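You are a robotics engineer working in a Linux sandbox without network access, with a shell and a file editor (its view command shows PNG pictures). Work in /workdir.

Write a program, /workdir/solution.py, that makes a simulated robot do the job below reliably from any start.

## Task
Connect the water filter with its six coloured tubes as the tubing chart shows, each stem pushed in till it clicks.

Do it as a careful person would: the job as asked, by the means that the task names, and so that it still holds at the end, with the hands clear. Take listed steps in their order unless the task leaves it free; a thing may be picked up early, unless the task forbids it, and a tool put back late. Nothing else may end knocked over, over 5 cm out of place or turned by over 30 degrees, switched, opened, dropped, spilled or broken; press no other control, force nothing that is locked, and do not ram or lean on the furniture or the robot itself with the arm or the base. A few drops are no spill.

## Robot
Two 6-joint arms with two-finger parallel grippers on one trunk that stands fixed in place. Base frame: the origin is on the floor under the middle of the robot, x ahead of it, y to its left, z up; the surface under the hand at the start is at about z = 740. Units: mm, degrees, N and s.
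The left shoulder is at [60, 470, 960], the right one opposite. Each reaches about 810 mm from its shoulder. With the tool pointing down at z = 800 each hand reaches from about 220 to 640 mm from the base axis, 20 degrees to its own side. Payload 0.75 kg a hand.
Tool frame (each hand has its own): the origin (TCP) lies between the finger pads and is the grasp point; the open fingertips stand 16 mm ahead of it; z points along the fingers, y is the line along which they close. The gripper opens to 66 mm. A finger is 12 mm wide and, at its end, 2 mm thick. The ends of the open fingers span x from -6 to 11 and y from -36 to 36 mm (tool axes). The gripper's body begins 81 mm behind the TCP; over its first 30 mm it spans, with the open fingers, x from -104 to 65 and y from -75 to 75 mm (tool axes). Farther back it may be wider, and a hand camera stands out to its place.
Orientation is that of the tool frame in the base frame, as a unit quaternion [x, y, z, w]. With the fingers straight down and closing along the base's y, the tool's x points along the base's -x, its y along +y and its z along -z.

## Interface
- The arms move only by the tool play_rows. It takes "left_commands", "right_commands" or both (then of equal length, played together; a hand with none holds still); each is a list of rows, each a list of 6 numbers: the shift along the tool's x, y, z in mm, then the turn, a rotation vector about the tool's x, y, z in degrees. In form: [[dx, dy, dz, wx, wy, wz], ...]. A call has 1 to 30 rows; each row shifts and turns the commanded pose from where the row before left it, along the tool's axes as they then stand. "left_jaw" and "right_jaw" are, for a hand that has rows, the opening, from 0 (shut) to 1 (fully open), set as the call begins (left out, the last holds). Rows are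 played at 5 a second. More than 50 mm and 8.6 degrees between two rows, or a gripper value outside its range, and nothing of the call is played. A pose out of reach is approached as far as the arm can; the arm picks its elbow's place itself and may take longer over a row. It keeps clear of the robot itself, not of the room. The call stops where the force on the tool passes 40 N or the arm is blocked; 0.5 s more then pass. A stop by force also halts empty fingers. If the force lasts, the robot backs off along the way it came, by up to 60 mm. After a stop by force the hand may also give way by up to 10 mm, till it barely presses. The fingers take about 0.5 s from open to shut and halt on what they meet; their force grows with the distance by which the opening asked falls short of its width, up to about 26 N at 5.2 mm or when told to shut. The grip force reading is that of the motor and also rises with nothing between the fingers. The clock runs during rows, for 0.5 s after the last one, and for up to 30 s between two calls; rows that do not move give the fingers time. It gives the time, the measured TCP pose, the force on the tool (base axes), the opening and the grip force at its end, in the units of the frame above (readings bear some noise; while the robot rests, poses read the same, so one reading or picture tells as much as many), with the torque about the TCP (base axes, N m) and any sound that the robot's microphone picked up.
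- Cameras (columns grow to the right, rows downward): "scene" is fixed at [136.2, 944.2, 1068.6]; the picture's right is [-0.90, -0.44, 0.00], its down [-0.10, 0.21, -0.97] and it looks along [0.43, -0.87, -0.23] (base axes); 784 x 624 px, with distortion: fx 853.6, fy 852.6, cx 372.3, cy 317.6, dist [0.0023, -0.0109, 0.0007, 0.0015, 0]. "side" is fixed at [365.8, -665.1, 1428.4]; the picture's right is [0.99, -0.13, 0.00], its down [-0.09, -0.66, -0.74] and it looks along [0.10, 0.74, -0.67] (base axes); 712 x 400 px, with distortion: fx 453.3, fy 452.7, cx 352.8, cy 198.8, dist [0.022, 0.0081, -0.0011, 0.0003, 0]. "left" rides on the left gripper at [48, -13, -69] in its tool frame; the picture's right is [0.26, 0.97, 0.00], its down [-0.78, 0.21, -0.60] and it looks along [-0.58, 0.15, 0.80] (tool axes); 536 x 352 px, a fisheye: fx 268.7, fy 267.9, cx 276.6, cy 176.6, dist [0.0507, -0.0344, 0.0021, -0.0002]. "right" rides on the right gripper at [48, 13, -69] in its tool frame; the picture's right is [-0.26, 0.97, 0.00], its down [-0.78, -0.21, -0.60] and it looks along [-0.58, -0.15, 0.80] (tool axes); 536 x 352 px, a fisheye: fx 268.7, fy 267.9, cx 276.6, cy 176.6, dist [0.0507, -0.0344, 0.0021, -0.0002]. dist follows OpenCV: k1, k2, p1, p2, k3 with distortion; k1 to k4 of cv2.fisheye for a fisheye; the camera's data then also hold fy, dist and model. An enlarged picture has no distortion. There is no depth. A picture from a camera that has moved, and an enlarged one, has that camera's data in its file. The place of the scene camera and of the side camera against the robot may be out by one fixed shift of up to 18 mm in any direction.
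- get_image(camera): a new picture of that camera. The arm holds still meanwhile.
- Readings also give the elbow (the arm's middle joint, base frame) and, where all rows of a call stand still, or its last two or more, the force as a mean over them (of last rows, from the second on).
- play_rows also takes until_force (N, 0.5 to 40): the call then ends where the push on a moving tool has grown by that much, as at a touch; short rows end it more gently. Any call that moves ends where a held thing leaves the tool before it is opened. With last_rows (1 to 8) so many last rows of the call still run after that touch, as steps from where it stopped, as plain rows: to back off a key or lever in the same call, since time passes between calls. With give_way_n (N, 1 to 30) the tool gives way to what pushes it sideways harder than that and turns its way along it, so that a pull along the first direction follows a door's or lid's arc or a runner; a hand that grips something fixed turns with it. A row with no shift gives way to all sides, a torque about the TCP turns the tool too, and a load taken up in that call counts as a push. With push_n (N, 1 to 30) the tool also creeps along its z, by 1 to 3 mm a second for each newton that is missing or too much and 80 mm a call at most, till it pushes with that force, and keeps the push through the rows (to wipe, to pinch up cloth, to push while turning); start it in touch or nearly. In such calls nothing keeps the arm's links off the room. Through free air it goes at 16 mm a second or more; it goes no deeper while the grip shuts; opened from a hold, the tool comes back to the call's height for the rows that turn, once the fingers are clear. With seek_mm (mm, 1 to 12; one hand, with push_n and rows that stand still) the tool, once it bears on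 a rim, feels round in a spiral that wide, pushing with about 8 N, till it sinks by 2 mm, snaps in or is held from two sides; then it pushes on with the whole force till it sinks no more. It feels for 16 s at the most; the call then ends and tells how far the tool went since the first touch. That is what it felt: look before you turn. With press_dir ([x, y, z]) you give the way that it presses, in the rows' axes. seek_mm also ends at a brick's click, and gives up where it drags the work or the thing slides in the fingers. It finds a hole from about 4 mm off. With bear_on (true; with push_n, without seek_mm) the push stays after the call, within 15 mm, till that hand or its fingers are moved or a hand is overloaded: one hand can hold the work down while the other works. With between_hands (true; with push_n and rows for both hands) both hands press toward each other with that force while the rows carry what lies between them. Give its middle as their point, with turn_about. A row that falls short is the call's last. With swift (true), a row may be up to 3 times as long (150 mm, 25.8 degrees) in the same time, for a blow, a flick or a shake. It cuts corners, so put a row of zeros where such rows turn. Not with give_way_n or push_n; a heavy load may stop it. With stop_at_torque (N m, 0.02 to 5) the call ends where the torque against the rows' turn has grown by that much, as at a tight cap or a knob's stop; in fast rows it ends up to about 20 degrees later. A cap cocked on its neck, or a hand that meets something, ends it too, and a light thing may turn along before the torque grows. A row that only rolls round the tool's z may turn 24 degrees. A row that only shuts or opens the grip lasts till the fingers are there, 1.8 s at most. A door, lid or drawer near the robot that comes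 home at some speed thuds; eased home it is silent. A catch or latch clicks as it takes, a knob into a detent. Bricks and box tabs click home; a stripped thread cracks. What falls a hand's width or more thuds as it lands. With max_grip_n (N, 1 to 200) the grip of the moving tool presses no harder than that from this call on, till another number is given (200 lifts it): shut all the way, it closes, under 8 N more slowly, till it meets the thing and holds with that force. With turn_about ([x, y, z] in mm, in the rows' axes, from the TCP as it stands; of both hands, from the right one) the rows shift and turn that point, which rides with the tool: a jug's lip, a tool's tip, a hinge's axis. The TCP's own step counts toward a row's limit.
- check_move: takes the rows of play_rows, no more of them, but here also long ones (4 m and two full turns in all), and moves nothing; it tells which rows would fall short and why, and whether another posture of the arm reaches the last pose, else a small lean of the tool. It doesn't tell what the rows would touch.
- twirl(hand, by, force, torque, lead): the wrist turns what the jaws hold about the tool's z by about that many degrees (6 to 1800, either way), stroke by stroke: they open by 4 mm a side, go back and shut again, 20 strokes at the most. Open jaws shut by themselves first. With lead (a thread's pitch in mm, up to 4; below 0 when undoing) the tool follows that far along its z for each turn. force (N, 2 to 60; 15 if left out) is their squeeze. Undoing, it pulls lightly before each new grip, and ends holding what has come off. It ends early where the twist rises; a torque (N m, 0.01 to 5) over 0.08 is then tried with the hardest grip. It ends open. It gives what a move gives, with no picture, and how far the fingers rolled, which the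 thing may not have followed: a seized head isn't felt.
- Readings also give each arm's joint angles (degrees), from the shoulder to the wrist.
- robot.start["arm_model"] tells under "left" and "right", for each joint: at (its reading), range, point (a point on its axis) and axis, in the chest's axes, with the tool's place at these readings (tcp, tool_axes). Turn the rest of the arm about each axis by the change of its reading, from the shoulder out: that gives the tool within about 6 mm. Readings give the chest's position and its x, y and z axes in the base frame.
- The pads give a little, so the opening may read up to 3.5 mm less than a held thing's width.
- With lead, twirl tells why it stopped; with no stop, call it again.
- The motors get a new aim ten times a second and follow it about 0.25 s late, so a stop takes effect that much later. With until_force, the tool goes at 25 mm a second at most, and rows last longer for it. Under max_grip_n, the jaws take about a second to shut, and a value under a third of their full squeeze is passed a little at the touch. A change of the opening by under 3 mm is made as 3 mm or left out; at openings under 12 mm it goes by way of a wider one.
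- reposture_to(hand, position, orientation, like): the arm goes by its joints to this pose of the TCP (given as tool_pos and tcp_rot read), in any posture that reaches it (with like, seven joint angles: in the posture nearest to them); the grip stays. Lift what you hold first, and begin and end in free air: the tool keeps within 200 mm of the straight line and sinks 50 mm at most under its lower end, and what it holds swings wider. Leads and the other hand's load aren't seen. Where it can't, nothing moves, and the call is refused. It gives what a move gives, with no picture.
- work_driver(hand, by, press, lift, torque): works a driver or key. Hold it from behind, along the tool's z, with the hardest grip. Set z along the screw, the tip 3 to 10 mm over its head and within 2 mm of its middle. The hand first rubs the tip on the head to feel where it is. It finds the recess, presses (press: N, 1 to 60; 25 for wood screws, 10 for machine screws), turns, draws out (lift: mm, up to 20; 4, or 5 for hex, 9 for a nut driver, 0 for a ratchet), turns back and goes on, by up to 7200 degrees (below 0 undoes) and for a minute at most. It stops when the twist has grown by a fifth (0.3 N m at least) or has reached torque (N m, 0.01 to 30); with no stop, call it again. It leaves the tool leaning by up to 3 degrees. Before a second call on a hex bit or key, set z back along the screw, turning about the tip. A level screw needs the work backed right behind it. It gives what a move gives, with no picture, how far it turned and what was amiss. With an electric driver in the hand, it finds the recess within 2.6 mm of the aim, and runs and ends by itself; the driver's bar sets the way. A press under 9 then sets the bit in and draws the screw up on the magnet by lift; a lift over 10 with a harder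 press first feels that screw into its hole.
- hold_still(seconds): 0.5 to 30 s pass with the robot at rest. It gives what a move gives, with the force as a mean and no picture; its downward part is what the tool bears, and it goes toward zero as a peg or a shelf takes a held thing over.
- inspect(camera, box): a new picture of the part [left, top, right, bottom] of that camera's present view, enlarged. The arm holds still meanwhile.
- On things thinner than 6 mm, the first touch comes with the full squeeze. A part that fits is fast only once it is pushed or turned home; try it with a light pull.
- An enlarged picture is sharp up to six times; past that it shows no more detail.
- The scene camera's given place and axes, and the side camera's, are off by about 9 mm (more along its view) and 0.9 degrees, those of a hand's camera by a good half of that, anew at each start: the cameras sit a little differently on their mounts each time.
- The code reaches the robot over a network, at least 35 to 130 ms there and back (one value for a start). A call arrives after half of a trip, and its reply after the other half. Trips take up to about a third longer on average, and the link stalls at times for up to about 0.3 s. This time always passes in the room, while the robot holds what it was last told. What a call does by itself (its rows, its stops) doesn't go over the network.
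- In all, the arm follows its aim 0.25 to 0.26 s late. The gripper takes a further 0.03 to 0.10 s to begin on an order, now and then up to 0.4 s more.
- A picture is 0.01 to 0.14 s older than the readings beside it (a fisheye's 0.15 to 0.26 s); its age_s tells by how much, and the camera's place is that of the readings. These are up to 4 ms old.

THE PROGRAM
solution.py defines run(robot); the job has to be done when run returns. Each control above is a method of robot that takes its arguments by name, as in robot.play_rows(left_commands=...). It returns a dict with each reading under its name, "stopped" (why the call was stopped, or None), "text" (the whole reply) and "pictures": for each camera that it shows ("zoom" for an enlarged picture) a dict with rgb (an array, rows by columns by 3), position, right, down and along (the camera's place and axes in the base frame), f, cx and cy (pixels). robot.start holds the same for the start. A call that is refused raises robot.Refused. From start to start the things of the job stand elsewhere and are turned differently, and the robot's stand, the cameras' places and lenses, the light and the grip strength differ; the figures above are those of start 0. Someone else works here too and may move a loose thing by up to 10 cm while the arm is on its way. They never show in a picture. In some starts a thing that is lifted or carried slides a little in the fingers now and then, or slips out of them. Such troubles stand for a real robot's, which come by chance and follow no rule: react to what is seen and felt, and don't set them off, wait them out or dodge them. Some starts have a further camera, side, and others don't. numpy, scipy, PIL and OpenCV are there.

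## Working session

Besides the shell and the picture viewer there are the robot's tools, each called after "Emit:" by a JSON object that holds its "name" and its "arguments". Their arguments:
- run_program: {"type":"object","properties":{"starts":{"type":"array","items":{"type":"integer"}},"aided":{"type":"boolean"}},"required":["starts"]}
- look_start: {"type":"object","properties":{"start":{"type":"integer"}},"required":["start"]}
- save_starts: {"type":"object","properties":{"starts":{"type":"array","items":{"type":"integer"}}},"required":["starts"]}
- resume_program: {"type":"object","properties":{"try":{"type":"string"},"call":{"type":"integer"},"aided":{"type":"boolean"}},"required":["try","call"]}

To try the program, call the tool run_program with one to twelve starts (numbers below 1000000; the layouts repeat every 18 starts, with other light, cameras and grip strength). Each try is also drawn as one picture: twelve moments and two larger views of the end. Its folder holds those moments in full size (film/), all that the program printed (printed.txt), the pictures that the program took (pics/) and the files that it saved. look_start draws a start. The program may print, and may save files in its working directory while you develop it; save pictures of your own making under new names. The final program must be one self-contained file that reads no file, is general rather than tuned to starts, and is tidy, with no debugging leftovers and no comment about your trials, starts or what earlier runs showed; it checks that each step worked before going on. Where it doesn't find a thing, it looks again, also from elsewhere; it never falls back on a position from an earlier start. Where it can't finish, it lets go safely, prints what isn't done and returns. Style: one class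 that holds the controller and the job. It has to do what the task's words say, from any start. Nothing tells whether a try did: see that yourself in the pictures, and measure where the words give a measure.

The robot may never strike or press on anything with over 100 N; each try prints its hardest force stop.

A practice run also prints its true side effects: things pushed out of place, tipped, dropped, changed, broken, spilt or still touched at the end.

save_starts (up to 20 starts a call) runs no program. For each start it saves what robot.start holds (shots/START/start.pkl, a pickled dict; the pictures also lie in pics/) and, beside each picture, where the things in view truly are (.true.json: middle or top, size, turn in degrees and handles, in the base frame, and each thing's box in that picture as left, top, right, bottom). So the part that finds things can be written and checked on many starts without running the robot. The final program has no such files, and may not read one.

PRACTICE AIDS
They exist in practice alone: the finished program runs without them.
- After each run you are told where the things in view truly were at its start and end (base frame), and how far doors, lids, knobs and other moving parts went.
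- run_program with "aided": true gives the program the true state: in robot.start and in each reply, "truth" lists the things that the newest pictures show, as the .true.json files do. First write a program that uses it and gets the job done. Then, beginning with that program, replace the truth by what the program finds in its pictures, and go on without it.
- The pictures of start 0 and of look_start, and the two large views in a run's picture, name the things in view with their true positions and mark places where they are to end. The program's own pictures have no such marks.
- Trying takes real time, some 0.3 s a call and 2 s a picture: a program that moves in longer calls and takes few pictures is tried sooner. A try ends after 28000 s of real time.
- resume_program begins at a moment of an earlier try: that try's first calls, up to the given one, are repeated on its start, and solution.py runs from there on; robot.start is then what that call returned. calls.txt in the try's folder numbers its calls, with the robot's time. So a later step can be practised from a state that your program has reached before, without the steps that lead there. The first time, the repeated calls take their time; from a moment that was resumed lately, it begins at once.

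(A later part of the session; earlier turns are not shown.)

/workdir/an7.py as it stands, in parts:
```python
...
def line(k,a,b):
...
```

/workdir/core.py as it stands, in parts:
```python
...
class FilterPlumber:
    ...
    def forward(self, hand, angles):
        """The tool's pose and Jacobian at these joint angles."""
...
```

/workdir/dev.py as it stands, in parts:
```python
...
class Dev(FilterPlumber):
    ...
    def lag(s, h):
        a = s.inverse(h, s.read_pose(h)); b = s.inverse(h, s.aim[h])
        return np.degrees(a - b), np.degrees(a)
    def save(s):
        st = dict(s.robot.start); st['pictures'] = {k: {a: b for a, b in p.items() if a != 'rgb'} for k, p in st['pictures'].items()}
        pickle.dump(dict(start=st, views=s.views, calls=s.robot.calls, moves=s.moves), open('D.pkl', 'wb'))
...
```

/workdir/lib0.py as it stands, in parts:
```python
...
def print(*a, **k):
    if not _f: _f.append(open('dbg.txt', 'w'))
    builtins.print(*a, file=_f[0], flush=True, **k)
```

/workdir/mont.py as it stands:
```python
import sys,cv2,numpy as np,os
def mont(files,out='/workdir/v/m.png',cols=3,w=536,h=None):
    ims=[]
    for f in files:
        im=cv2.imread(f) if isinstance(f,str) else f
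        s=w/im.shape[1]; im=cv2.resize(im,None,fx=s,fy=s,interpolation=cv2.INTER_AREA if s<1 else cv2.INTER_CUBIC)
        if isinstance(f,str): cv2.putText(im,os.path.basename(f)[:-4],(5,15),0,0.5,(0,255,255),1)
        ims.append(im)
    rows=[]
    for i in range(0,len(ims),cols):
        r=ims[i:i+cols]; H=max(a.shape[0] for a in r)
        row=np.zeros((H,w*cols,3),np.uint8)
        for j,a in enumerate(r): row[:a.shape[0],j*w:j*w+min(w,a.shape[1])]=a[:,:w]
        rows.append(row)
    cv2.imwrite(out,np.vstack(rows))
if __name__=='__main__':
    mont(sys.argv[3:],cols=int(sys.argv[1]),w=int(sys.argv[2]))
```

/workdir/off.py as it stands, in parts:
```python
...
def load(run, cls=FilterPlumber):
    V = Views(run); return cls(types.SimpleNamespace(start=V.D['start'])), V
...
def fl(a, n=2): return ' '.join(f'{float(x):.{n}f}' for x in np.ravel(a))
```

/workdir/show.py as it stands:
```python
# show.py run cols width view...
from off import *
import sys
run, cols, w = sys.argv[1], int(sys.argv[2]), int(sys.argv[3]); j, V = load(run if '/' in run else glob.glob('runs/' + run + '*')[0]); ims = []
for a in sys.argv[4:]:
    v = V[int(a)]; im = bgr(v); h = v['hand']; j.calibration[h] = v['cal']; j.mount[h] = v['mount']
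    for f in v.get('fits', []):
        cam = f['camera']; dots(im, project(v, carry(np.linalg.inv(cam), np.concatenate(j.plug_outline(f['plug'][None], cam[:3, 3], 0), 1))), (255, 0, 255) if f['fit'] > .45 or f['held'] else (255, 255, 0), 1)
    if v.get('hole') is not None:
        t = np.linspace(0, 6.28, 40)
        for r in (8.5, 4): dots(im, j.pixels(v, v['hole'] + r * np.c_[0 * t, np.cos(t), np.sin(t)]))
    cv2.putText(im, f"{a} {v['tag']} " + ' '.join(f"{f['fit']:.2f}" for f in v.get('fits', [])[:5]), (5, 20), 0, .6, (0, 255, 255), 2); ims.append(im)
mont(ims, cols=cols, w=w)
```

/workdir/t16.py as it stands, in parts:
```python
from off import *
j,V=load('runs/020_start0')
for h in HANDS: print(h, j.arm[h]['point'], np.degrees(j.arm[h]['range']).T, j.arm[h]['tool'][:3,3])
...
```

```bash
cd /workdir; for s in 3 4; do echo == $s; grep -v "^  v.*scan" runs/022_start$s/dbg.txt | cut -c1-150 | awk '/push/{n++; if(n%2==0 || /CLICK/)print; next}{print}'; done
```

```text
== 3
fingers left 0.78 -10.6 -1.8 5.1
cal left 29 0.36 1.06 566.9 371.3 740.7 | -0.0 -0.0 -0.1 0.1 -0.0 -0.5 0.6 | 5.1 -0.5 -0.6 0.1 -0.4 -0.1
fingers right 0.81 -1.1 -0.6 -1.4
cal right 29 0.30 1.02 564.6 375.9 735.2 | 0.3 0.0 -0.4 0.3 -0.2 1.8 -0.7 | 4.3 -0.9 -0.5 -0.3 -0.6 1.4
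 plan 6 ('22.5', 'left', '15.0 0.0 45.0')
TAKE left blue -148.0 -190.0 7.4 15.0 0.0 call 58
  v29 take blue -149.6 -191.0 7.4 50.6 8.3 fit 0.74
  v30 take blue -149.6 -190.7 6.6 50.7 8.4 fit 0.67
  v31 held blue 0.8 0.1 -9.6 1.0 -6.6 fit 0.62 tip -28.6 0.6 12.9 w 13.8
INSERT left blue 6 call 70
  v32 held blue 0.9 0.6 -9.7 0.1 -6.5 fit 0.41 tip -28.7 0.6 12.9 w 13.8
    hole None
  v33 held blue 0.8 0.5 -9.3 -0.3 -7.3 fit 0.45 tip -28.6 0.4 12.8 w 13.8
    hole 0.0 0.1 -0.3
  v34 held blue 1.2 0.6 -9.7 -0.6 -6.8 fit 0.40 tip -29.0 0.3 13.0 w 13.8
    hole 0.0 0.5 -0.1
     gap 4 tip -4.0 -0.4 0.5 F -17 10 4
     gap -1 tip 0.9 0.3 -0.2 F -18 11 4
     gap -5 tip 4.1 -0.6 -0.3 F -18 12 4
      push 0 tip 6.4 -0.8 -0.4 grip 2.4 -0.1 -0.0 lag 0.3 0.4 0.8 -0.5 0.1 0.2 F -21 14 5 
      push 3 tip 6.8 -0.9 -0.6 grip 2.7 -0.4 0.1 lag 0.9 0.6 0.9 -0.3 0.6 0.8 F -26 14 6 
      push 8 tip 7.1 -0.8 -0.6 grip 3.0 -0.4 0.2 lag 1.7 1.0 0.9 -0.3 1.2 1.3 F -28 12 7 
   STOP 89 stopped in row 3 (left hand): the force on the tool passed its limit at 40 N (the readings are from after the stop); the commanded pose is 
RESULT blue 6 False call 89
 plan 2 ('15.3', 'left', '10.0 0.0 0.0')
TAKE left white -165.2 11.6 7.4 15.0 0.0 call 95
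  v36 take white -165.0 10.0 7.8 25.9 -1.3 fit 0.68
  v37 take white -163.5 11.0 4.4 25.5 -1.1 fit 0.50
  v38 held white -2.0 0.1 -10.2 0.0 -15.4 fit 0.43 tip -25.0 0.1 17.6 w 13.8
INSERT left white 2 call 107
  v39 held white -2.2 -0.0 -9.4 -0.0 -15.8 fit 0.34 tip -24.8 -0.1 17.0 w 13.8
    hole 0.0 -0.1 -0.4
  v40 held white -2.3 -0.2 -8.6 0.5 -17.0 fit 0.36 tip -24.5 -0.0 16.8 w 13.8
    hole 0.0 -0.0 0.1
  v41 held white -2.3 -0.3 -8.3 0.6 -18.0 fit 0.40 tip -24.3 0.0 16.9 w 13.8
    hole 0.0 0.1 0.5
     gap 4 tip -3.7 0.5 3.2 F -12 6 4
     gap -1 tip 0.1 -1.7 2.4 F -14 5 5
     gap -5 tip 0.3 -2.7 0.4 F -24 9 6
  v42 held white -2.0 -0.4 -6.6 0.8 -21.3 fit 0.39 tip -24.1 -0.0 16.7 w 13.8
    hole 0.0 -0.1 -0.0
     gap 4 tip -3.1 -0.3 2.8 F 4 -3 3
     gap -1 tip -3.6 -0.1 -0.3 F -12 6 3
     gap -5 tip 0.4 -1.5 -0.3 F -14 6 3
  v43 held white -1.9 -0.5 -6.5 1.1 -21.8 fit 0.36 tip -24.1 0.0 16.9 w 13.8
    hole 0.0 -0.0 -0.0
     gap 4 tip -2.4 0.4 2.4 F -7 3 3
     gap -1 tip 1.1 -0.5 0.2 F -15 6 1
     gap -5 tip 3.2 -0.1 -0.4 F -18 8 3
      push 0 tip 3.5 -0.1 -0.4 grip 0.3 0.0 0.1 lag 0.1 -0.9 0.7 0.7 0.2 -0.1 F -19 9 3 
      push 3 tip 4.6 -0.2 -0.2 grip 1.4 -0.1 0.2 lag 0.5 -0.6 0.8 0.7 0.7 -0.0 F -18 6 4 
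      push 7 tip 5.1 -0.1 -0.1 grip 1.8 0.0 0.4 lag 0.8 -0.5 1.1 1.2 1.0 -0.2 F -29 10 4 
      push 11 tip 5.2 -0.0 -0.2 grip 2.0 -0.0 0.4 lag 1.1 -0.3 1.4 2.0 1.4 -0.5 F -34 10 5 
   STOP 146 stopped in row 4 (left hand): the force on the tool passed its limit at 40 N (the readings are from after the stop); the commanded pose is
      push 16 tip 5.2 -0.1 -0.2 grip 2.0 -0.1 0.4 lag 0.0 0.0 0.0 0.0 0.0 0.0 F -37 9 5 
RESULT white 2 False call 146
 plan 4 ('2.5', 'left', '15.0 0.0 5.0')
TAKE left green -81.6 -344.6 6.8 15.0 0.0 call 152
  v45 take green -79.9 -344.4 4.4 -18.7 -0.0 fit 0.61
  v46 take green -79.1 -344.3 2.8 -19.4 0.6 fit 0.58
  v47 held green -1.3 -0.1 -12.3 1.3 -13.1 fit 0.40 tip -25.9 0.6 18.6 w 13.8
INSERT left green 4 call 164
  v48 held green -2.5 0.1 -12.4 0.0 -13.5 fit 0.10 tip -24.7 0.1 19.0 w 13.8
RESULT green 4 False call 168
== 4
fingers left 0.70 3.4 -0.7 -5.3
cal left 30 0.27 0.87 514.7 381.9 735.2 | -0.2 -0.0 -1.2 1.1 -0.4 -3.7 1.2 | 5.1 1.4 -1.6 0.2 0.5 -0.0
fingers right 0.79 -8.2 -2.5 -3.1
cal right 26 0.29 1.62 521.3 373.8 742.9 | 0.0 0.0 -0.4 -0.1 -0.0 1.0 -2.4 | 4.1 0.8 -2.4 0.7 0.0 0.5
 plan 6 ('13.7', 'left', '15.0 0.0 25.0')
TAKE left blue -136.6 -195.0 6.9 15.0 0.0 call 58
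  v29 take blue -138.5 -194.1 6.7 0.9 -0.4 fit 0.77
  v30 take blue -138.8 -194.1 7.5 1.0 -1.0 fit 0.72
  v31 held blue 0.6 0.3 -12.2 -0.2 -16.0 fit 0.54 tip -27.5 0.3 20.0 w 13.8
INSERT left blue 6 call 70
  v32 held blue 0.6 0.4 -12.3 -0.4 -15.7 fit 0.35 tip -27.6 0.2 19.9 w 13.8
    hole 0.0 0.2 -0.1
  v33 held blue 0.8 0.5 -12.9 -0.5 -14.8 fit 0.46 tip -27.8 0.3 20.0 w 13.8
    hole 0.0 -0.0 -0.3
  v34 held blue 1.0 0.7 -13.0 -0.8 -15.3 fit 0.50 tip -28.0 0.3 20.4 w 13.8
    hole 0.0 0.5 -0.3
     gap 4 tip -3.6 -0.6 0.9 F -15 14 3
     gap -1 tip 1.7 1.0 0.2 F -14 13 3
     gap -5 tip 3.6 -0.3 -0.7 F -16 14 2
      push 2 tip 5.1 -0.4 -1.1 grip 1.4 -0.2 -0.4 lag 0.6 0.4 1.1 0.1 0.0 0.1 F -14 11 1 
      push 3 tip 6.9 -0.4 -1.2 grip 3.3 -0.1 -0.5 lag 0.8 0.5 1.2 0.3 0.2 -0.1 F -19 15 2 
      push 3 tip 9.9 -0.5 -1.5 grip 6.3 -0.2 -0.6 lag 0.9 0.8 0.5 -0.0 0.9 0.2 F -21 16 2 
      push 7 tip 11.0 -0.3 -1.5 grip 7.4 -0.1 -0.6 lag 1.5 1.1 0.8 0.3 1.0 0.3 F -22 14 -0 
      push 8 tip 12.9 0.1 -1.6 grip 9.2 0.3 -0.8 lag 1.8 0.9 1.5 0.7 0.4 -0.0 F -21 10 1 
      push 12 tip 13.5 0.0 -1.4 grip 9.9 0.2 -0.5 lag 2.5 1.1 1.7 1.1 0.7 0.0 F -31 15 -1 
      push 16 tip 14.2 0.2 -1.7 grip 10.6 0.4 -0.7 lag 3.1 1.2 2.0 1.5 1.0 -0.3 F -25 5 -1 
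   STOP 97 stopped in row 3 (left hand): the force on the tool passed its limit at 40 N (the readings are from after the stop); the commanded pose is 
RESULT blue 6 False call 97
 plan 2 ('34.5', 'left', '10.0 0.0 0.0')
TAKE left white -122.0 46.4 7.5 15.0 0.0 call 103
  v36 take white -122.2 44.3 7.8 -5.8 -1.1 fit 0.70
  v37 take white -121.4 44.1 6.3 -5.8 -1.3 fit 0.57
  v38 held white 0.7 0.4 -11.2 -1.0 -15.2 fit 0.43 tip -27.8 -0.1 18.5 w 13.8
INSERT left white 2 call 115
  v39 held white 1.1 0.3 -11.0 -0.9 -16.1 fit 0.31 tip -28.0 -0.1 18.8 w 13.8
    hole 0.0 0.1 -0.0
  v40 held white 0.7 0.2 -10.7 -0.8 -15.3 fit 0.30 tip -27.7 -0.2 18.1 w 13.8
    hole 0.0 0.2 0.1
  v41 held white 0.4 0.0 -10.0 -0.3 -17.0 fit 0.37 tip -27.2 -0.1 18.1 w 13.8
    hole 0.0 0.2 -0.4
     gap 4 tip -2.7 -0.9 1.9 F -11 5 4
     gap -1 tip 1.3 -0.9 0.7 F -13 8 4
     gap -5 tip 4.8 -0.1 -0.7 F -15 7 2
      push 0 tip 5.5 0.4 -0.9 grip 0.8 0.3 -0.1 lag 0.1 -0.8 0.8 0.8 -0.2 -0.2 F -16 8 3 
      push 3 tip 6.5 -0.0 -0.8 grip 1.8 -0.2 -0.0 lag 0.4 -0.7 1.0 1.0 0.1 -0.0 F -19 9 2 
      push 5 tip 10.2 0.1 -0.6 grip 5.5 -0.1 0.0 lag 0.6 -0.4 1.0 0.8 0.2 0.2 F -20 8 -0 
      push 6 tip 10.8 0.4 -0.5 grip 6.0 0.2 0.3 lag 0.7 -0.5 1.2 1.3 0.5 -0.2 F -21 7 4 
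      push 10 tip 11.4 0.3 -0.9 grip 6.7 0.1 -0.0 lag 1.0 -0.3 1.5 1.8 0.9 -0.6 F -27 8 3 
      push 13 tip 12.4 0.4 -0.6 grip 7.7 0.1 0.3 lag 1.4 -0.1 1.6 1.8 1.6 -0.3 F -37 12 2 
   STOP 139 stopped in row 2 (left hand): the force on the tool passed its limit at 40 N (the readings are from after the stop); the commanded pose is
RESULT white 2 False call 139
 plan 4 ('0.0', 'left', '15.0 0.0 0.0')
TAKE left green -48.1 -326.5 7.5 15.0 0.0 call 145
  v43 take green -48.2 -325.7 7.4 -27.2 -1.2 fit 0.74
  v44 take green -48.3 -325.5 7.8 -27.2 -1.3 fit 0.66
  v45 held green 0.3 0.3 -12.6 0.5 -15.1 fit 0.47 tip -27.4 0.5 19.9 w 13.8
INSERT left green 4 call 157
  v46 held green 0.3 0.3 -12.7 0.4 -15.0 fit 0.48 tip -27.4 0.5 19.9 w 13.8
    hole 0.0 0.4 -0.4
  v47 held green 0.4 0.3 -12.7 0.5 -15.1 fit 0.51 tip -27.4 0.6 20.0 w 13.8
    hole 0.0 0.3 -0.1
  v48 held green 0.2 0.3 -12.4 0.4 -15.4 fit 0.53 tip -27.2 0.5 19.8 w 13.8
    hole 0.0 0.2 -0.1
     gap 4 tip -4.7 -0.3 0.2 F -14 12 2
     gap -1 tip 1.7 -0.7 0.4 F -13 12 2
     gap -5 tip 3.7 0.1 -0.6 F -14 12 2
      push 0 tip 4.5 0.2 -0.9 grip 0.8 0.1 -0.4 lag 0.3 -0.8 0.9 -0.6 -0.2 0.4 F -14 12 1 
      push 2 tip 6.1 -0.1 -0.9 grip 2.4 -0.2 -0.2 lag 0.5 -0.6 0.9 -0.0 0.1 0.1 F -11 7 3 
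      push 4 tip 10.1 0.4 -1.0 grip 6.4 0.2 -0.4 lag 0.7 -0.2 0.6 0.1 0.3 0.4 F -20 13 1 
      push 3 tip 11.1 0.3 -1.2 grip 7.5 0.1 -0.4 lag 0.6 -0.4 0.9 0.5 0.3 0.1 F -22 14 2 
      push 8 tip 11.8 0.4 -1.0 grip 8.2 0.1 -0.1 lag 1.2 -0.1 0.9 0.7 0.9 0.4 F -24 13 2 
      push 10 tip 13.2 0.5 -1.3 grip 9.5 0.1 -0.4 lag 1.6 0.0 1.1 1.1 1.0 0.5 F -18 5 3 
      push 14 tip 13.8 0.4 -1.2 grip 10.1 0.1 -0.4 lag 2.1 0.2 1.5 1.3 1.0 0.4 F -30 12 -1 
   STOP 183 stopped in row 3 (left hand): the force on the tool passed its limit at 40 N (the readings are from after the stop); the commanded pose is
RESULT green 4 False call 183
```

```bash
cd /workdir; for s in 2 5; do echo == $s; grep -v "^  v.*scan" runs/022_start$s/dbg.txt | grep -v "hole\|gap 4" | cut -c1-130 | sed 's/ lag.* F/ F/' | awk '/push/{n++; if(n%3==0 || /CLICK/)print; next}{print}'; done; python3 show.py runs/022_start3 4 390 29 30 31 34 36 37 38 41 45 46 47 48
```

```text
== 2
fingers left 0.71 -0.2 -1.5 -9.0
cal left 26 0.18 0.31 509.0 263.4 739.2 | -0.1 0.0 0.7 0.2 0.3 2.3 2.3 | 2.5 -0.1 -1.4 0.3 -0.5 -2.8
fingers right 0.75 0.5 -1.2 1.2
cal right 30 0.22 0.63 507.4 283.7 736.7 | 0.2 0.0 -1.4 0.1 -0.0 4.2 -1.3 | 2.8 0.8 -1.1 0.2 0.1 1.4
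 plan 6 ('0.0', 'right', '15.0 0.0 0.0')
TAKE right blue -112.1 -262.8 7.7 15.0 0.0 call 58
  v29 take blue -115.5 -261.2 11.7 53.2 2.9 fit 0.73
  v30 take blue -115.1 -260.7 10.3 53.6 3.5 fit 0.69
  v31 held blue -2.1 -0.2 -11.7 0.8 -13.1 fit 0.61 tip -25.1 0.2 18.0 w 13.7
INSERT right blue 6 call 71
  v32 held blue -2.3 -0.2 -11.6 1.2 -12.8 fit 0.47 tip -25.0 0.3 17.8 w 13.9
  v33 held blue -2.4 -0.3 -11.5 1.2 -12.7 fit 0.48 tip -24.9 0.3 17.6 w 13.7
  v34 held blue -2.2 -0.3 -11.9 1.1 -12.3 fit 0.52 tip -25.2 0.2 17.9 w 13.7
     gap -1 tip 0.7 0.1 0.4 F -15 -12 2
     gap -5 tip 4.1 0.2 -0.5 F -15 -13 1
      push 2 tip 6.1 0.3 -0.9 grip 2.1 0.0 -0.1 F -19 -15 2 
      push 6 tip 10.3 0.1 -0.7 grip 6.3 -0.1 -0.0 F -22 -15 0 
      push 8 tip 11.8 0.6 -0.9 grip 7.8 0.2 -0.1 F -28 -17 1 
      push 14 tip 12.7 0.5 -0.9 grip 8.6 0.3 -0.1 F -23 -6 1 
   STOP 98 stopped in row 4 (right hand): the force on the tool passed its limit at 40 N (the readings are from after the stop); t
      push 17 tip 16.1 0.0 -1.0 grip 12.0 -0.3 -0.3 F -35 -15 -3 CLICK
RESULT blue 6 True call 98
 plan 2 ('31.1', 'left', '10.0 0.0 0.0')
TAKE left white -157.0 34.8 7.7 15.0 0.0 call 105
  v36 take white -157.5 35.0 8.3 -23.0 -1.4 fit 0.70
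  v37 take white -157.5 35.4 8.8 -22.7 -1.6 fit 0.52
  v38 held white 1.4 0.1 -11.7 -0.8 -17.2 fit 0.37 tip -28.1 -0.3 20.0 w 13.7
INSERT left white 2 call 117
  v39 held white 1.5 0.2 -12.5 -1.1 -15.2 fit 0.32 tip -28.6 -0.3 19.8 w 13.7
  v40 held white 1.7 0.3 -12.4 -1.2 -15.5 fit 0.33 tip -28.7 -0.3 19.9 w 13.7
  v41 held white 1.9 0.3 -12.5 -1.0 -15.8 fit 0.35 tip -28.8 -0.2 20.1 w 13.7
     gap -1 tip 2.0 0.0 0.0 F -12 11 2
     gap -5 tip 5.1 0.3 -0.9 F -14 11 3
      push 1 tip 9.7 0.2 -0.9 grip 4.6 -0.1 0.1 F -16 13 3 
      push 2 tip 12.4 0.2 -1.2 grip 7.3 -0.2 0.0 F -18 11 4 
      push 6 tip 14.6 0.4 -1.1 grip 9.5 0.0 0.0 F -20 10 4 
      push 7 tip 17.3 0.6 -1.0 grip 12.1 0.2 0.0 F -20 10 3 CLICK
RESULT white 2 True call 139
 plan 4 ('15.0', 'right', '15.0 0.0 30.0')
TAKE right green -116.0 -436.1 6.9 15.0 0.0 call 146
  v43 take green -116.9 -435.9 7.8 12.4 -4.4 fit 0.72
  v44 take green -117.1 -436.0 8.4 12.5 -4.9 fit 0.66
  v45 held green 1.4 -0.3 -10.8 -0.8 -18.7 fit 0.55 tip -27.9 -0.7 19.8 w 14.0
INSERT right green 4 call 158
  v46 held green 1.0 -0.1 -10.4 -0.6 -18.7 fit 0.47 tip -27.6 -0.4 19.4 w 14.0
  v47 held green 1.8 0.2 -10.9 -1.2 -19.1 fit 0.45 tip -28.2 -0.4 20.0 w 14.0
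  v48 held green 1.9 0.2 -11.5 -1.5 -18.6 fit 0.51 tip -28.5 -0.5 20.4 w 13.9
     gap -1 tip 1.3 -0.2 -0.2 F -13 -13 2
     gap -5 tip 3.7 0.7 -1.2 F -14 -14 3
      push 0 tip 6.0 0.7 -1.4 grip 2.3 0.0 -0.2 F -17 -17 5 
      push 4 tip 8.9 0.5 -1.4 grip 5.2 -0.1 -0.1 F -18 -14 3 
      push 6 tip 12.0 0.7 -1.6 grip 8.3 0.1 -0.0 F -23 -16 4 
      push 11 tip 13.4 0.8 -1.7 grip 9.7 0.2 -0.1 F -30 -18 4 
   STOP 183 stopped in row 2 (right hand): the force on the tool passed its limit at 40 N (the readings are from after the stop); 
RESULT green 4 False call 183
== 5
fingers left 0.65 -3.5 7.0 6.5
cal left 29 0.14 0.29 572.8 433.0 741.2 | 0.1 0.0 -1.2 0.2 -0.6 -3.7 0.3 | 3.7 0.5 0.2 -0.1 0.3 0.4
fingers right 0.73 9.2 -4.1 -8.0
cal right 33 0.33 1.90 574.7 413.3 739.8 | -0.1 0.0 0.7 0.1 0.2 -1.7 0.4 | 4.3 -2.2 -2.3 -0.7 0.3 -4.9
 plan 6 ('12.5', 'left', '15.0 0.0 25.0')
TAKE left blue -115.3 -220.9 6.9 15.0 0.0 call 58
  v29 take blue -115.5 -221.0 7.1 30.1 -0.1 fit 0.75
  v30 take blue -115.4 -221.1 7.1 30.3 -0.3 fit 0.74
  v31 held blue -0.1 0.2 -10.0 0.1 -15.9 fit 0.60 tip -26.8 0.3 17.7 w 13.6
INSERT left blue 6 call 70
  v32 held blue -0.3 0.6 -9.7 -1.0 -15.9 fit 0.36 tip -26.6 0.2 17.3 w 13.6
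  v33 held blue -1.4 0.7 -8.3 -1.7 -16.2 fit 0.40 tip -25.5 -0.1 16.1 w 13.6
  v34 held blue -1.7 0.6 -7.7 -1.5 -17.3 fit 0.42 tip -25.0 -0.2 16.0 w 13.6
     gap -1 tip -0.5 -0.5 0.5 F -21 13 5
     gap -5 tip -0.3 -1.1 -0.2 F -28 19 9
  v35 held blue -1.0 0.2 -7.8 -0.5 -16.4 fit 0.40 tip -25.9 -0.0 15.7 w 13.6
     gap -1 tip 0.1 -0.1 1.1 F -16 10 2
     gap -5 tip 0.6 -0.2 0.3 F -25 18 7
  v36 held blue -1.1 0.2 -7.7 -0.6 -15.9 fit 0.40 tip -25.8 -0.1 15.4 w 13.6
     gap -1 tip -0.5 -0.9 -0.6 F -18 11 6
     gap -5 tip -0.3 -1.6 -1.4 F -28 19 8
  v37 held blue -1.2 0.2 -7.7 -0.5 -13.8 fit 0.39 tip -26.0 -0.0 14.4 w 13.6
     gap -1 tip 0.4 -0.7 -0.4 F -9 6 4
     gap -5 tip 0.6 -0.8 -0.4 F -25 17 8
  v38 held blue -0.8 0.7 -9.4 -1.9 -10.7 fit 0.41 tip -26.7 -0.2 14.6 w 13.6
     gap -1 tip 0.5 0.3 1.0 F -16 12 3
     gap -5 tip 3.2 -0.4 -0.1 F -19 12 2
      push 2 tip 5.1 -0.5 -0.2 grip 1.9 -0.2 0.2 F -19 11 5 
      push 3 tip 9.4 -0.5 -0.3 grip 6.3 -0.1 0.2 F -28 17 5 
      push 9 tip 10.5 -0.3 -0.4 grip 7.3 0.0 0.0 F -22 9 5 
   STOP 128 stopped in row 3 (left hand): the force on the tool passed its limit at 40 N (the readings are from after the stop); t
RESULT blue 6 False call 128
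 plan 4 ('0.0', 'left', '15.0 0.0 0.0')
TAKE left green -54.5 -325.1 7.0 15.0 0.0 call 136
  v41 take green -54.4 -324.8 7.3 -13.3 -0.6 fit 0.72
  v42 take green -54.1 -324.6 7.0 -13.5 -0.1 fit 0.66
  v43 held green -2.1 0.3 -13.4 -0.6 -15.7 fit 0.50 tip -24.9 0.0 20.9 w 13.6
INSERT left green 4 call 148
  v44 held green -2.0 0.2 -13.5 -0.6 -15.6 fit 0.45 tip -25.0 -0.1 21.0 w 13.6
  v45 held green -1.8 0.2 -13.8 -0.7 -15.5 fit 0.46 tip -25.2 -0.1 21.3 w 13.6
  v46 held green -1.7 0.1 -13.9 -0.8 -15.6 fit 0.48 tip -25.3 -0.2 21.5 w 13.6
     gap -1 tip 1.7 -0.4 3.9 F -14 8 1
     gap -5 tip 1.8 -1.9 2.3 F -20 10 4
  v47 held green -2.1 0.2 -13.3 -0.6 -16.0 fit 0.51 tip -24.8 -0.1 21.0 w 13.6
     gap -1 tip 1.0 -1.2 4.2 F -15 8 0
     gap -5 tip 1.1 -2.4 2.8 F -20 11 3
  v48 held green -2.1 0.2 -13.5 -0.8 -15.4 fit 0.53 tip -24.9 -0.1 20.9 w 13.6
     gap -1 tip 1.1 -1.3 2.1 F -15 8 2
     gap -5 tip 1.2 -2.1 0.3 F -18 9 3
  v49 held green -2.3 0.2 -12.9 -0.7 -16.1 fit 0.52 tip -24.6 -0.1 20.7 w 13.6
     gap -1 tip 0.9 -1.9 3.7 F -18 8 2
     gap -5 tip 1.1 -3.9 1.7 F -24 12 4
  v50 held green -2.3 0.2 -12.9 -0.8 -16.3 fit 0.52 tip -24.6 -0.2 20.8 w 13.6
     gap -1 tip 0.7 -0.8 4.7 F -14 9 2
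     gap -5 tip 0.6 -2.2 2.9 F -22 10 4
  v51 held green -2.3 0.2 -13.1 -0.8 -15.8 fit 0.52 tip -24.6 -0.1 20.7 w 13.6
     gap -1 tip 0.9 -1.0 1.4 F -15 9 2
     gap -5 tip 0.9 -2.5 -0.1 F -21 10 3
RESULT green 4 False call 207
```

View /workdir/v/m.png

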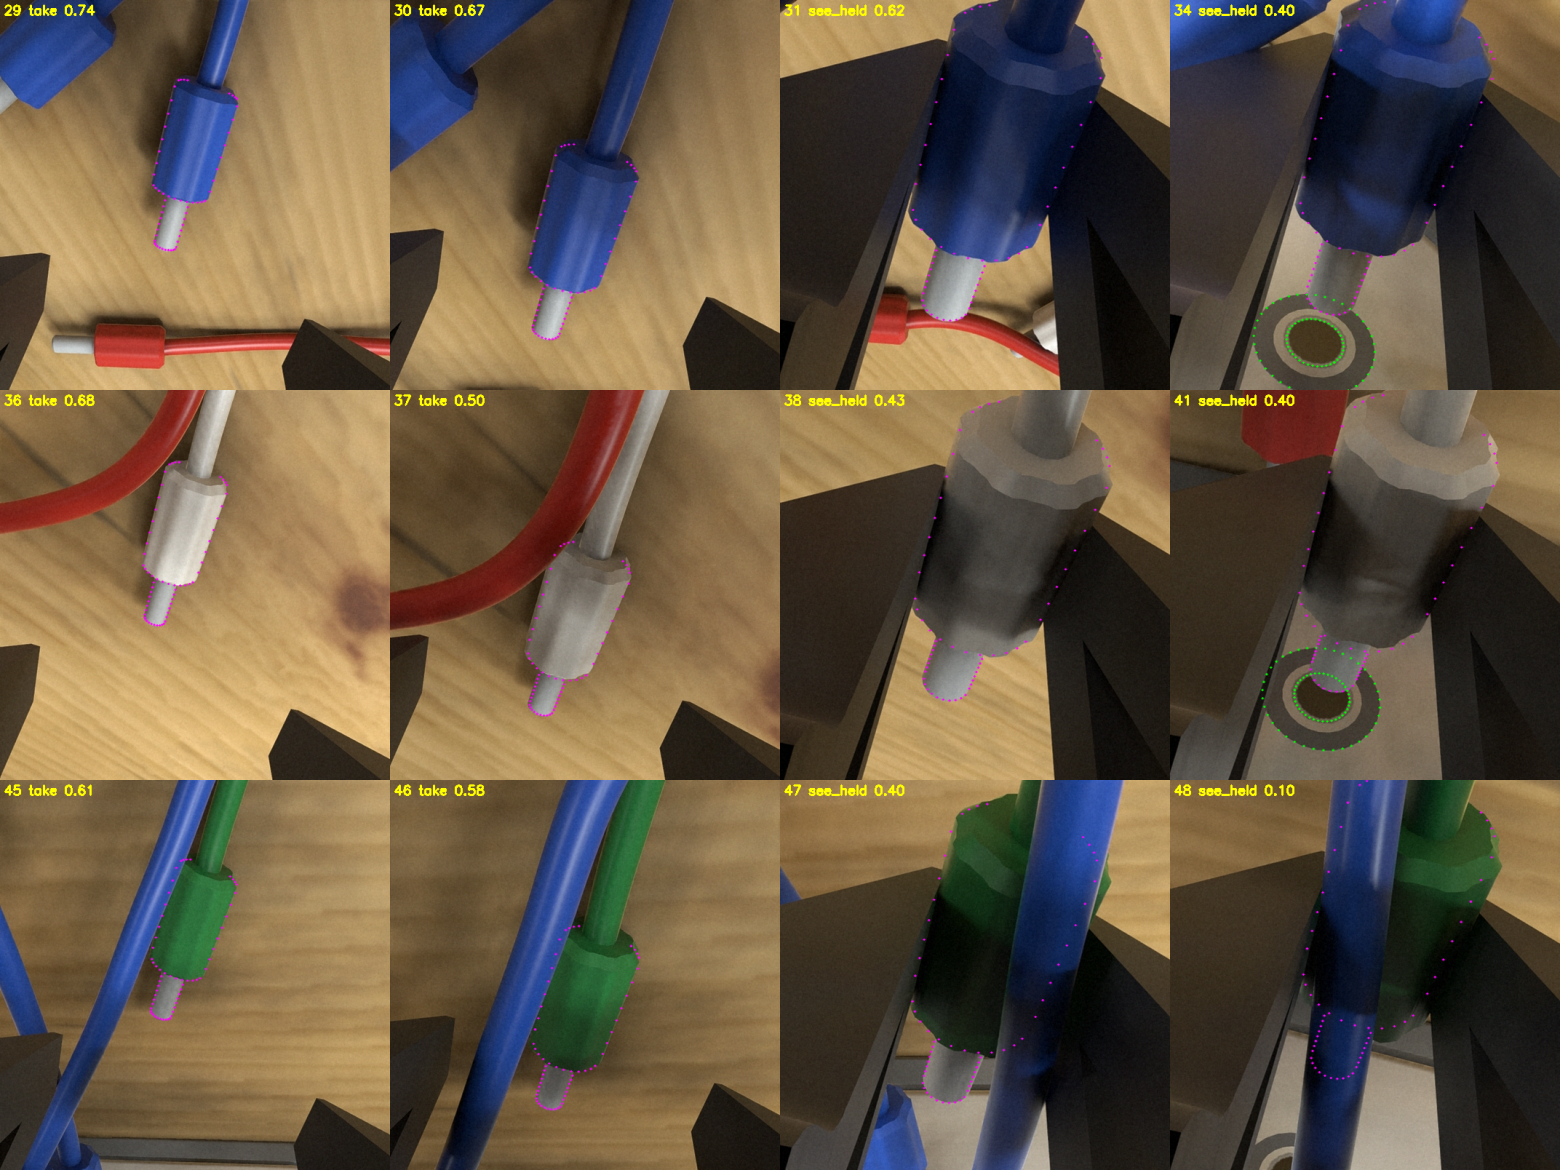

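```bash
cd /workdir; cat > t17.py <<'E'
from off import *
import sys
j,V=load(sys.argv[1]); a,b=int(sys.argv[2]),int(sys.argv[3])
for h,who,q0,c0,q1,c1,r,n,F,w in V.D['moves']:
    if a<=n<=b and q1 is not None and c1 is not None and c0 is not None: print(n,'dq',fl(np.degrees(q1-q0)),'| dc',fl(np.degrees(c1-c0)),'| lag',fl(np.degrees(q1-c1)),'| q',fl(np.degrees(q1[:3]),0),'F',fl(F,0))
E
python3 t17.py runs/022_start5 149 178; grep -A22 "INSERT left green" runs/022_start5/dbg.txt | grep gap; python3 -c "
from off import *
j,V=load('runs/022_start5'); print([c[2]['text'][:700] for c in V.D['calls'] if c[2].get('stopped')][0])"; python3 show.py runs/022_start5 4 390 32 34 36 38 44 46 48 50
```

```text
149 dq -4.88 -8.38 12.47 -3.44 -2.98 11.05 | dc -5.18 -8.36 12.60 -3.78 -3.24 11.55 | lag 0.21 1.43 -0.28 0.14 0.09 -0.40 | q 37 34 83 F 12 -9 -5
150 dq -1.02 5.77 -1.73 -0.26 -4.33 0.37 | dc -1.00 8.35 -2.76 -0.56 -3.97 0.20 | lag 0.19 -1.14 0.74 0.44 -0.26 -0.23 | q 36 40 81 F -11 6 2
151 dq -0.48 1.53 -2.37 -0.32 0.85 -0.16 | dc -0.55 1.40 -2.21 0.13 0.98 -1.11 | lag 0.26 -1.02 0.58 -0.01 -0.39 0.71 | q 36 41 79 F -12 9 2
153 dq -0.59 1.08 -2.42 1.13 1.66 -1.68 | dc -0.58 0.95 -2.02 0.96 1.11 -1.27 | lag 0.25 -0.88 0.19 0.16 0.17 0.30 | q 35 42 76 F -13 8 1
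154 dq -0.49 0.90 -1.51 0.22 0.22 -0.66 | dc -0.41 0.88 -1.54 0.11 0.51 -0.66 | lag 0.18 -0.87 0.22 0.28 -0.14 0.29 | q 35 43 75 F 0 -2 2
156 dq -0.44 0.72 -1.27 0.39 0.39 -1.30 | dc -0.41 0.88 -1.79 0.31 1.01 -0.80 | lag 0.14 -1.02 0.73 0.36 -0.75 -0.21 | q 34 44 74 F -14 9 1
158 dq -0.17 0.69 -1.45 -0.13 0.73 0.18 | dc -0.25 0.73 -1.53 -0.05 0.73 -0.06 | lag 0.22 -1.07 0.81 0.27 -0.75 0.02 | q 34 45 72 F -14 9 1
159 dq -0.40 0.82 -1.81 0.28 1.03 -0.44 | dc -0.34 0.79 -1.69 0.18 0.84 -0.52 | lag 0.15 -1.05 0.71 0.38 -0.56 0.09 | q 34 45 70 F -14 8 1
160 dq -0.01 0.65 -1.14 0.63 1.01 -0.55 | dc -0.25 0.65 -1.28 0.17 0.57 -0.44 | lag 0.39 -1.05 0.85 0.85 -0.12 -0.03 | q 34 46 69 F -20 10 4
161 dq 0.79 -2.11 3.18 -0.52 -0.99 1.18 | dc 1.28 -4.83 4.67 -0.17 -1.48 1.52 | lag -0.11 1.67 -0.64 0.50 0.37 -0.36 | q 35 44 72 F 15 -10 -5
162 dq 0.97 -2.94 6.53 -1.12 -3.76 2.26 | dc 1.17 -2.61 6.11 -1.49 -3.37 2.52 | lag -0.31 1.34 -0.22 0.88 -0.03 -0.63 | q 36 41 79 F 14 -9 -5
163 dq -0.11 1.03 -1.98 -0.71 0.73 0.21 | dc -0.73 3.37 -2.75 0.17 1.18 -0.99 | lag 0.31 -1.00 0.54 0.01 -0.48 0.56 | q 35 42 77 F -12 8 2
164 dq -0.60 0.77 -1.39 0.89 0.55 -1.19 | dc -0.48 0.88 -1.76 0.86 0.84 -1.00 | lag 0.19 -1.11 0.92 0.04 -0.77 0.37 | q 35 43 76 F -13 8 0
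165 dq -0.41 0.83 -1.91 0.26 0.86 -0.68 | dc -0.38 0.89 -1.95 0.27 0.96 -0.77 | lag 0.15 -1.19 0.97 0.03 -0.87 0.46 | q 34 44 74 F -13 9 1
167 dq -0.29 0.98 -1.79 0.26 0.73 -1.10 | dc -0.24 0.74 -1.39 -0.15 0.32 -0.47 | lag 0.11 -0.95 0.59 0.44 -0.47 -0.17 | q 34 45 72 F -14 9 1
168 dq -0.30 0.72 -1.34 0.37 0.58 -0.68 | dc -0.29 0.78 -1.45 0.04 0.59 -0.33 | lag 0.09 -1.02 0.70 0.78 -0.48 -0.53 | q 34 45 71 F -15 8 0
169 dq 0.06 0.68 -1.18 0.27 1.10 -0.06 | dc -0.25 0.65 -1.27 0.16 0.56 -0.43 | lag 0.39 -0.99 0.80 0.88 0.06 -0.15 | q 34 46 69 F -20 11 3
170 dq 0.75 -2.31 3.48 -0.62 -1.33 1.34 | dc 1.35 -4.78 4.57 -0.12 -1.26 1.32 | lag -0.20 1.47 -0.26 0.38 -0.02 -0.14 | q 35 44 73 F 16 -10 -5
171 dq 1.11 -2.70 6.16 -1.74 -3.39 2.66 | dc 1.13 -2.59 6.08 -1.57 -3.49 2.72 | lag -0.23 1.36 -0.18 0.21 0.07 -0.21 | q 36 41 79 F 14 -9 -5
172 dq -0.48 1.22 -2.01 0.81 0.49 -1.04 | dc -0.80 3.51 -2.64 0.71 0.88 -1.08 | lag 0.09 -0.94 0.44 0.31 -0.31 -0.18 | q 35 42 77 F -12 7 1
173 dq -0.32 0.84 -1.56 0.19 0.67 -0.52 | dc -0.38 0.86 -1.64 0.15 0.72 -0.56 | lag 0.14 -0.98 0.54 0.35 -0.38 -0.14 | q 35 43 75 F -12 9 2
174 dq -0.42 0.98 -1.90 0.24 0.86 -0.67 | dc -0.40 0.90 -1.78 0.17 0.79 -0.61 | lag 0.13 -0.90 0.42 0.40 -0.31 -0.18 | q 34 44 74 F -12 10 2
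176 dq -0.58 0.90 -2.03 1.12 1.43 -1.47 | dc -0.45 1.00 -2.12 0.76 1.49 -0.95 | lag -0.00 -1.00 0.51 0.76 -0.38 -0.70 | q 34 45 72 F -14 9 1
177 dq -0.04 0.95 -1.69 -0.37 0.88 0.30 | dc -0.26 0.79 -1.57 -0.00 0.72 -0.28 | lag 0.21 -0.85 0.41 0.39 -0.22 -0.11 | q 34 46 70 F -15 8 2
178 dq 0.03 0.65 -1.06 0.27 0.99 -0.19 | dc -0.25 0.66 -1.30 0.16 0.59 -0.43 | lag 0.49 -0.86 0.64 0.50 0.19 0.13 | q 34 47 69 F -18 9 3
     gap 4 tip -3.8 -1.1 3.0 F -14 9 1
     gap -1 tip 1.7 -0.4 3.9 F -14 8 1
     gap -5 tip 1.8 -1.9 2.3 F -20 10 4
     gap 4 tip -3.1 -1.0 4.7 F -14 9 1
     gap -1 tip 1.0 -1.2 4.2 F -15 8 0
     gap -5 tip 1.1 -2.4 2.8 F -20 11 3
     gap 4 tip -3.3 -0.6 2.7 F -14 9 1
     gap -1 tip 1.1 -1.3 2.1 F -15 8 2
     gap -5 tip 1.2 -2.1 0.3 F -18 9 3
     gap 4 tip -4.0 0.2 3.4 F -12 7 3
t: 144.7
left_tool_pos: [560.2, 53.7, 798.8]
left_tcp_rot: [-0.071, 0.967, -0.236, 0.066]
left_force: [3.2, -0.3, 4.1]
left_mean force: [-36.87, 18.18, 4.61]
left_torque: [-0.16, -0.26, 0.18]
left_gripper_width: 13.6
left_gripper_force: 33.4
left_joint angles: [34.9, 58.1, 0.0, 50.1, 21.1, 50.0, 32.7]
left_elbow: [295.1, 306.0, 1068.1]
right_tool_pos: [299.4, -430.5, 1016.6]
right_tcp_rot: [0.001, 1.0, 0.0, -0.008]
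right_force: [1.4, -0.6, -0.6]
right_mean force: [1.68, -0.75, -0.04]
right_torque: [0.01, -0.01, -0.01]
right_gripper_width: 66.0
right_gripper_force: 0.0
right_joint angles: [9.3, -20.8, 0.0, 119.5, 0.1, 82.2, 9.4]
right_elbow: [10.1, -477.9, 1262.1]
left joints allow a turn abo
```

View /workdir/v/m.png

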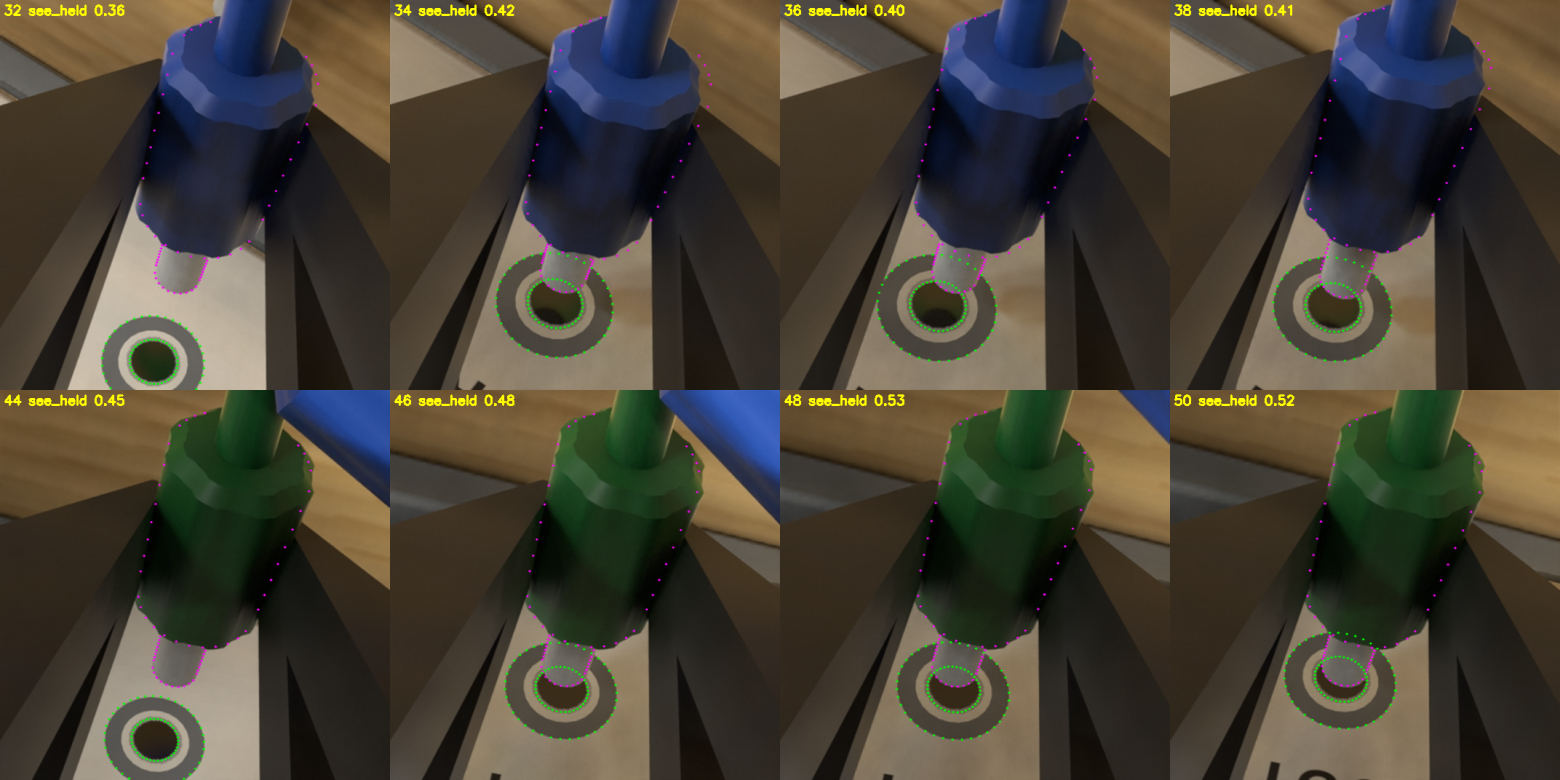

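```bash
cd /workdir; cat > t18.py <<'E'
from off import *
W,H=520,300; ims=[]
cols=[(255,0,0),(0,160,0),(0,0,255),(200,0,200),(0,160,200),(100,100,100)]
R=[]
for k,run in enumerate(['020_start0','020_start7','022_start2','022_start3','022_start4','022_start5']):
    j,V=load('runs/'+run)
    for h,who,q0,c0,q1,c1,r,n,F,w in V.D['moves']:
        if q1 is None or c1 is None or c0 is None or not r or np.linalg.norm(F)>24: continue
        p,J=j.forward(h,q1); R.append(np.r_[k,h=='left',abs(J[2,1]),abs(J[2,2]),np.degrees(q1),np.degrees(q1-q0),np.degrees(q1-c1)])
R=np.array(R); np.save('v/lags.npy',R); q,dq,lag=R[:,4:10],R[:,10:16],R[:,16:22]
def plot(x,y,sel,xr,yr,t):
    im=np.full((H,W,3),255,np.uint8); f=lambda a,b:(int((a-xr[0])/(xr[1]-xr[0])*W),int(H-(b-yr[0])/(yr[1]-yr[0])*H))
    for g in np.arange(np.ceil(yr[0]),yr[1]): cv2.line(im,f(xr[0],g),f(xr[1],g),(200,200,200) if g else (0,0,0))
    for i in np.nonzero(sel)[0]: cv2.circle(im,f(x[i],y[i]),2,cols[int(R[i,0])],-1 if R[i,1] else 1)
    cv2.putText(im,f'{t} x{xr} y{yr}',(5,15),0,.5,(0,0,0)); ims.append(im)
for jn in (1,2):
    plot(R[:,2],lag[:,jn],dq[:,jn]>.4,(150,700),(-2,4) if jn==1 else (-1.5,1.5),f'j{jn} rising vs reach')
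    plot(R[:,2],lag[:,jn],dq[:,jn]<-.4,(150,700),(-2,4) if jn==1 else (-1.5,1.5),f'j{jn} falling vs reach')
    plot(q[:,1],lag[:,jn],abs(dq[:,jn])>.4,(-30,80),(-2,4) if jn==1 else (-1.5,1.5),f'j{jn} vs q1')
mont(ims,cols=3,w=W)
for jn in range(6): print(jn,[fl([np.median(lag[s,jn]),lag[s,jn].std()]) for s in (dq[:,jn]>.4,dq[:,jn]<-.4)])
E
python3 t18.py
```

```text
0 ['-0.17 0.16', '0.15 0.19']
1 ['0.19 0.59', '1.67 0.79']
2 ['-0.10 0.35', '0.81 0.31']
3 ['-0.06 0.65', '0.22 0.83']
4 ['-0.22 0.34', '0.10 0.34']
5 ['-0.18 0.71', '0.09 0.60']
```

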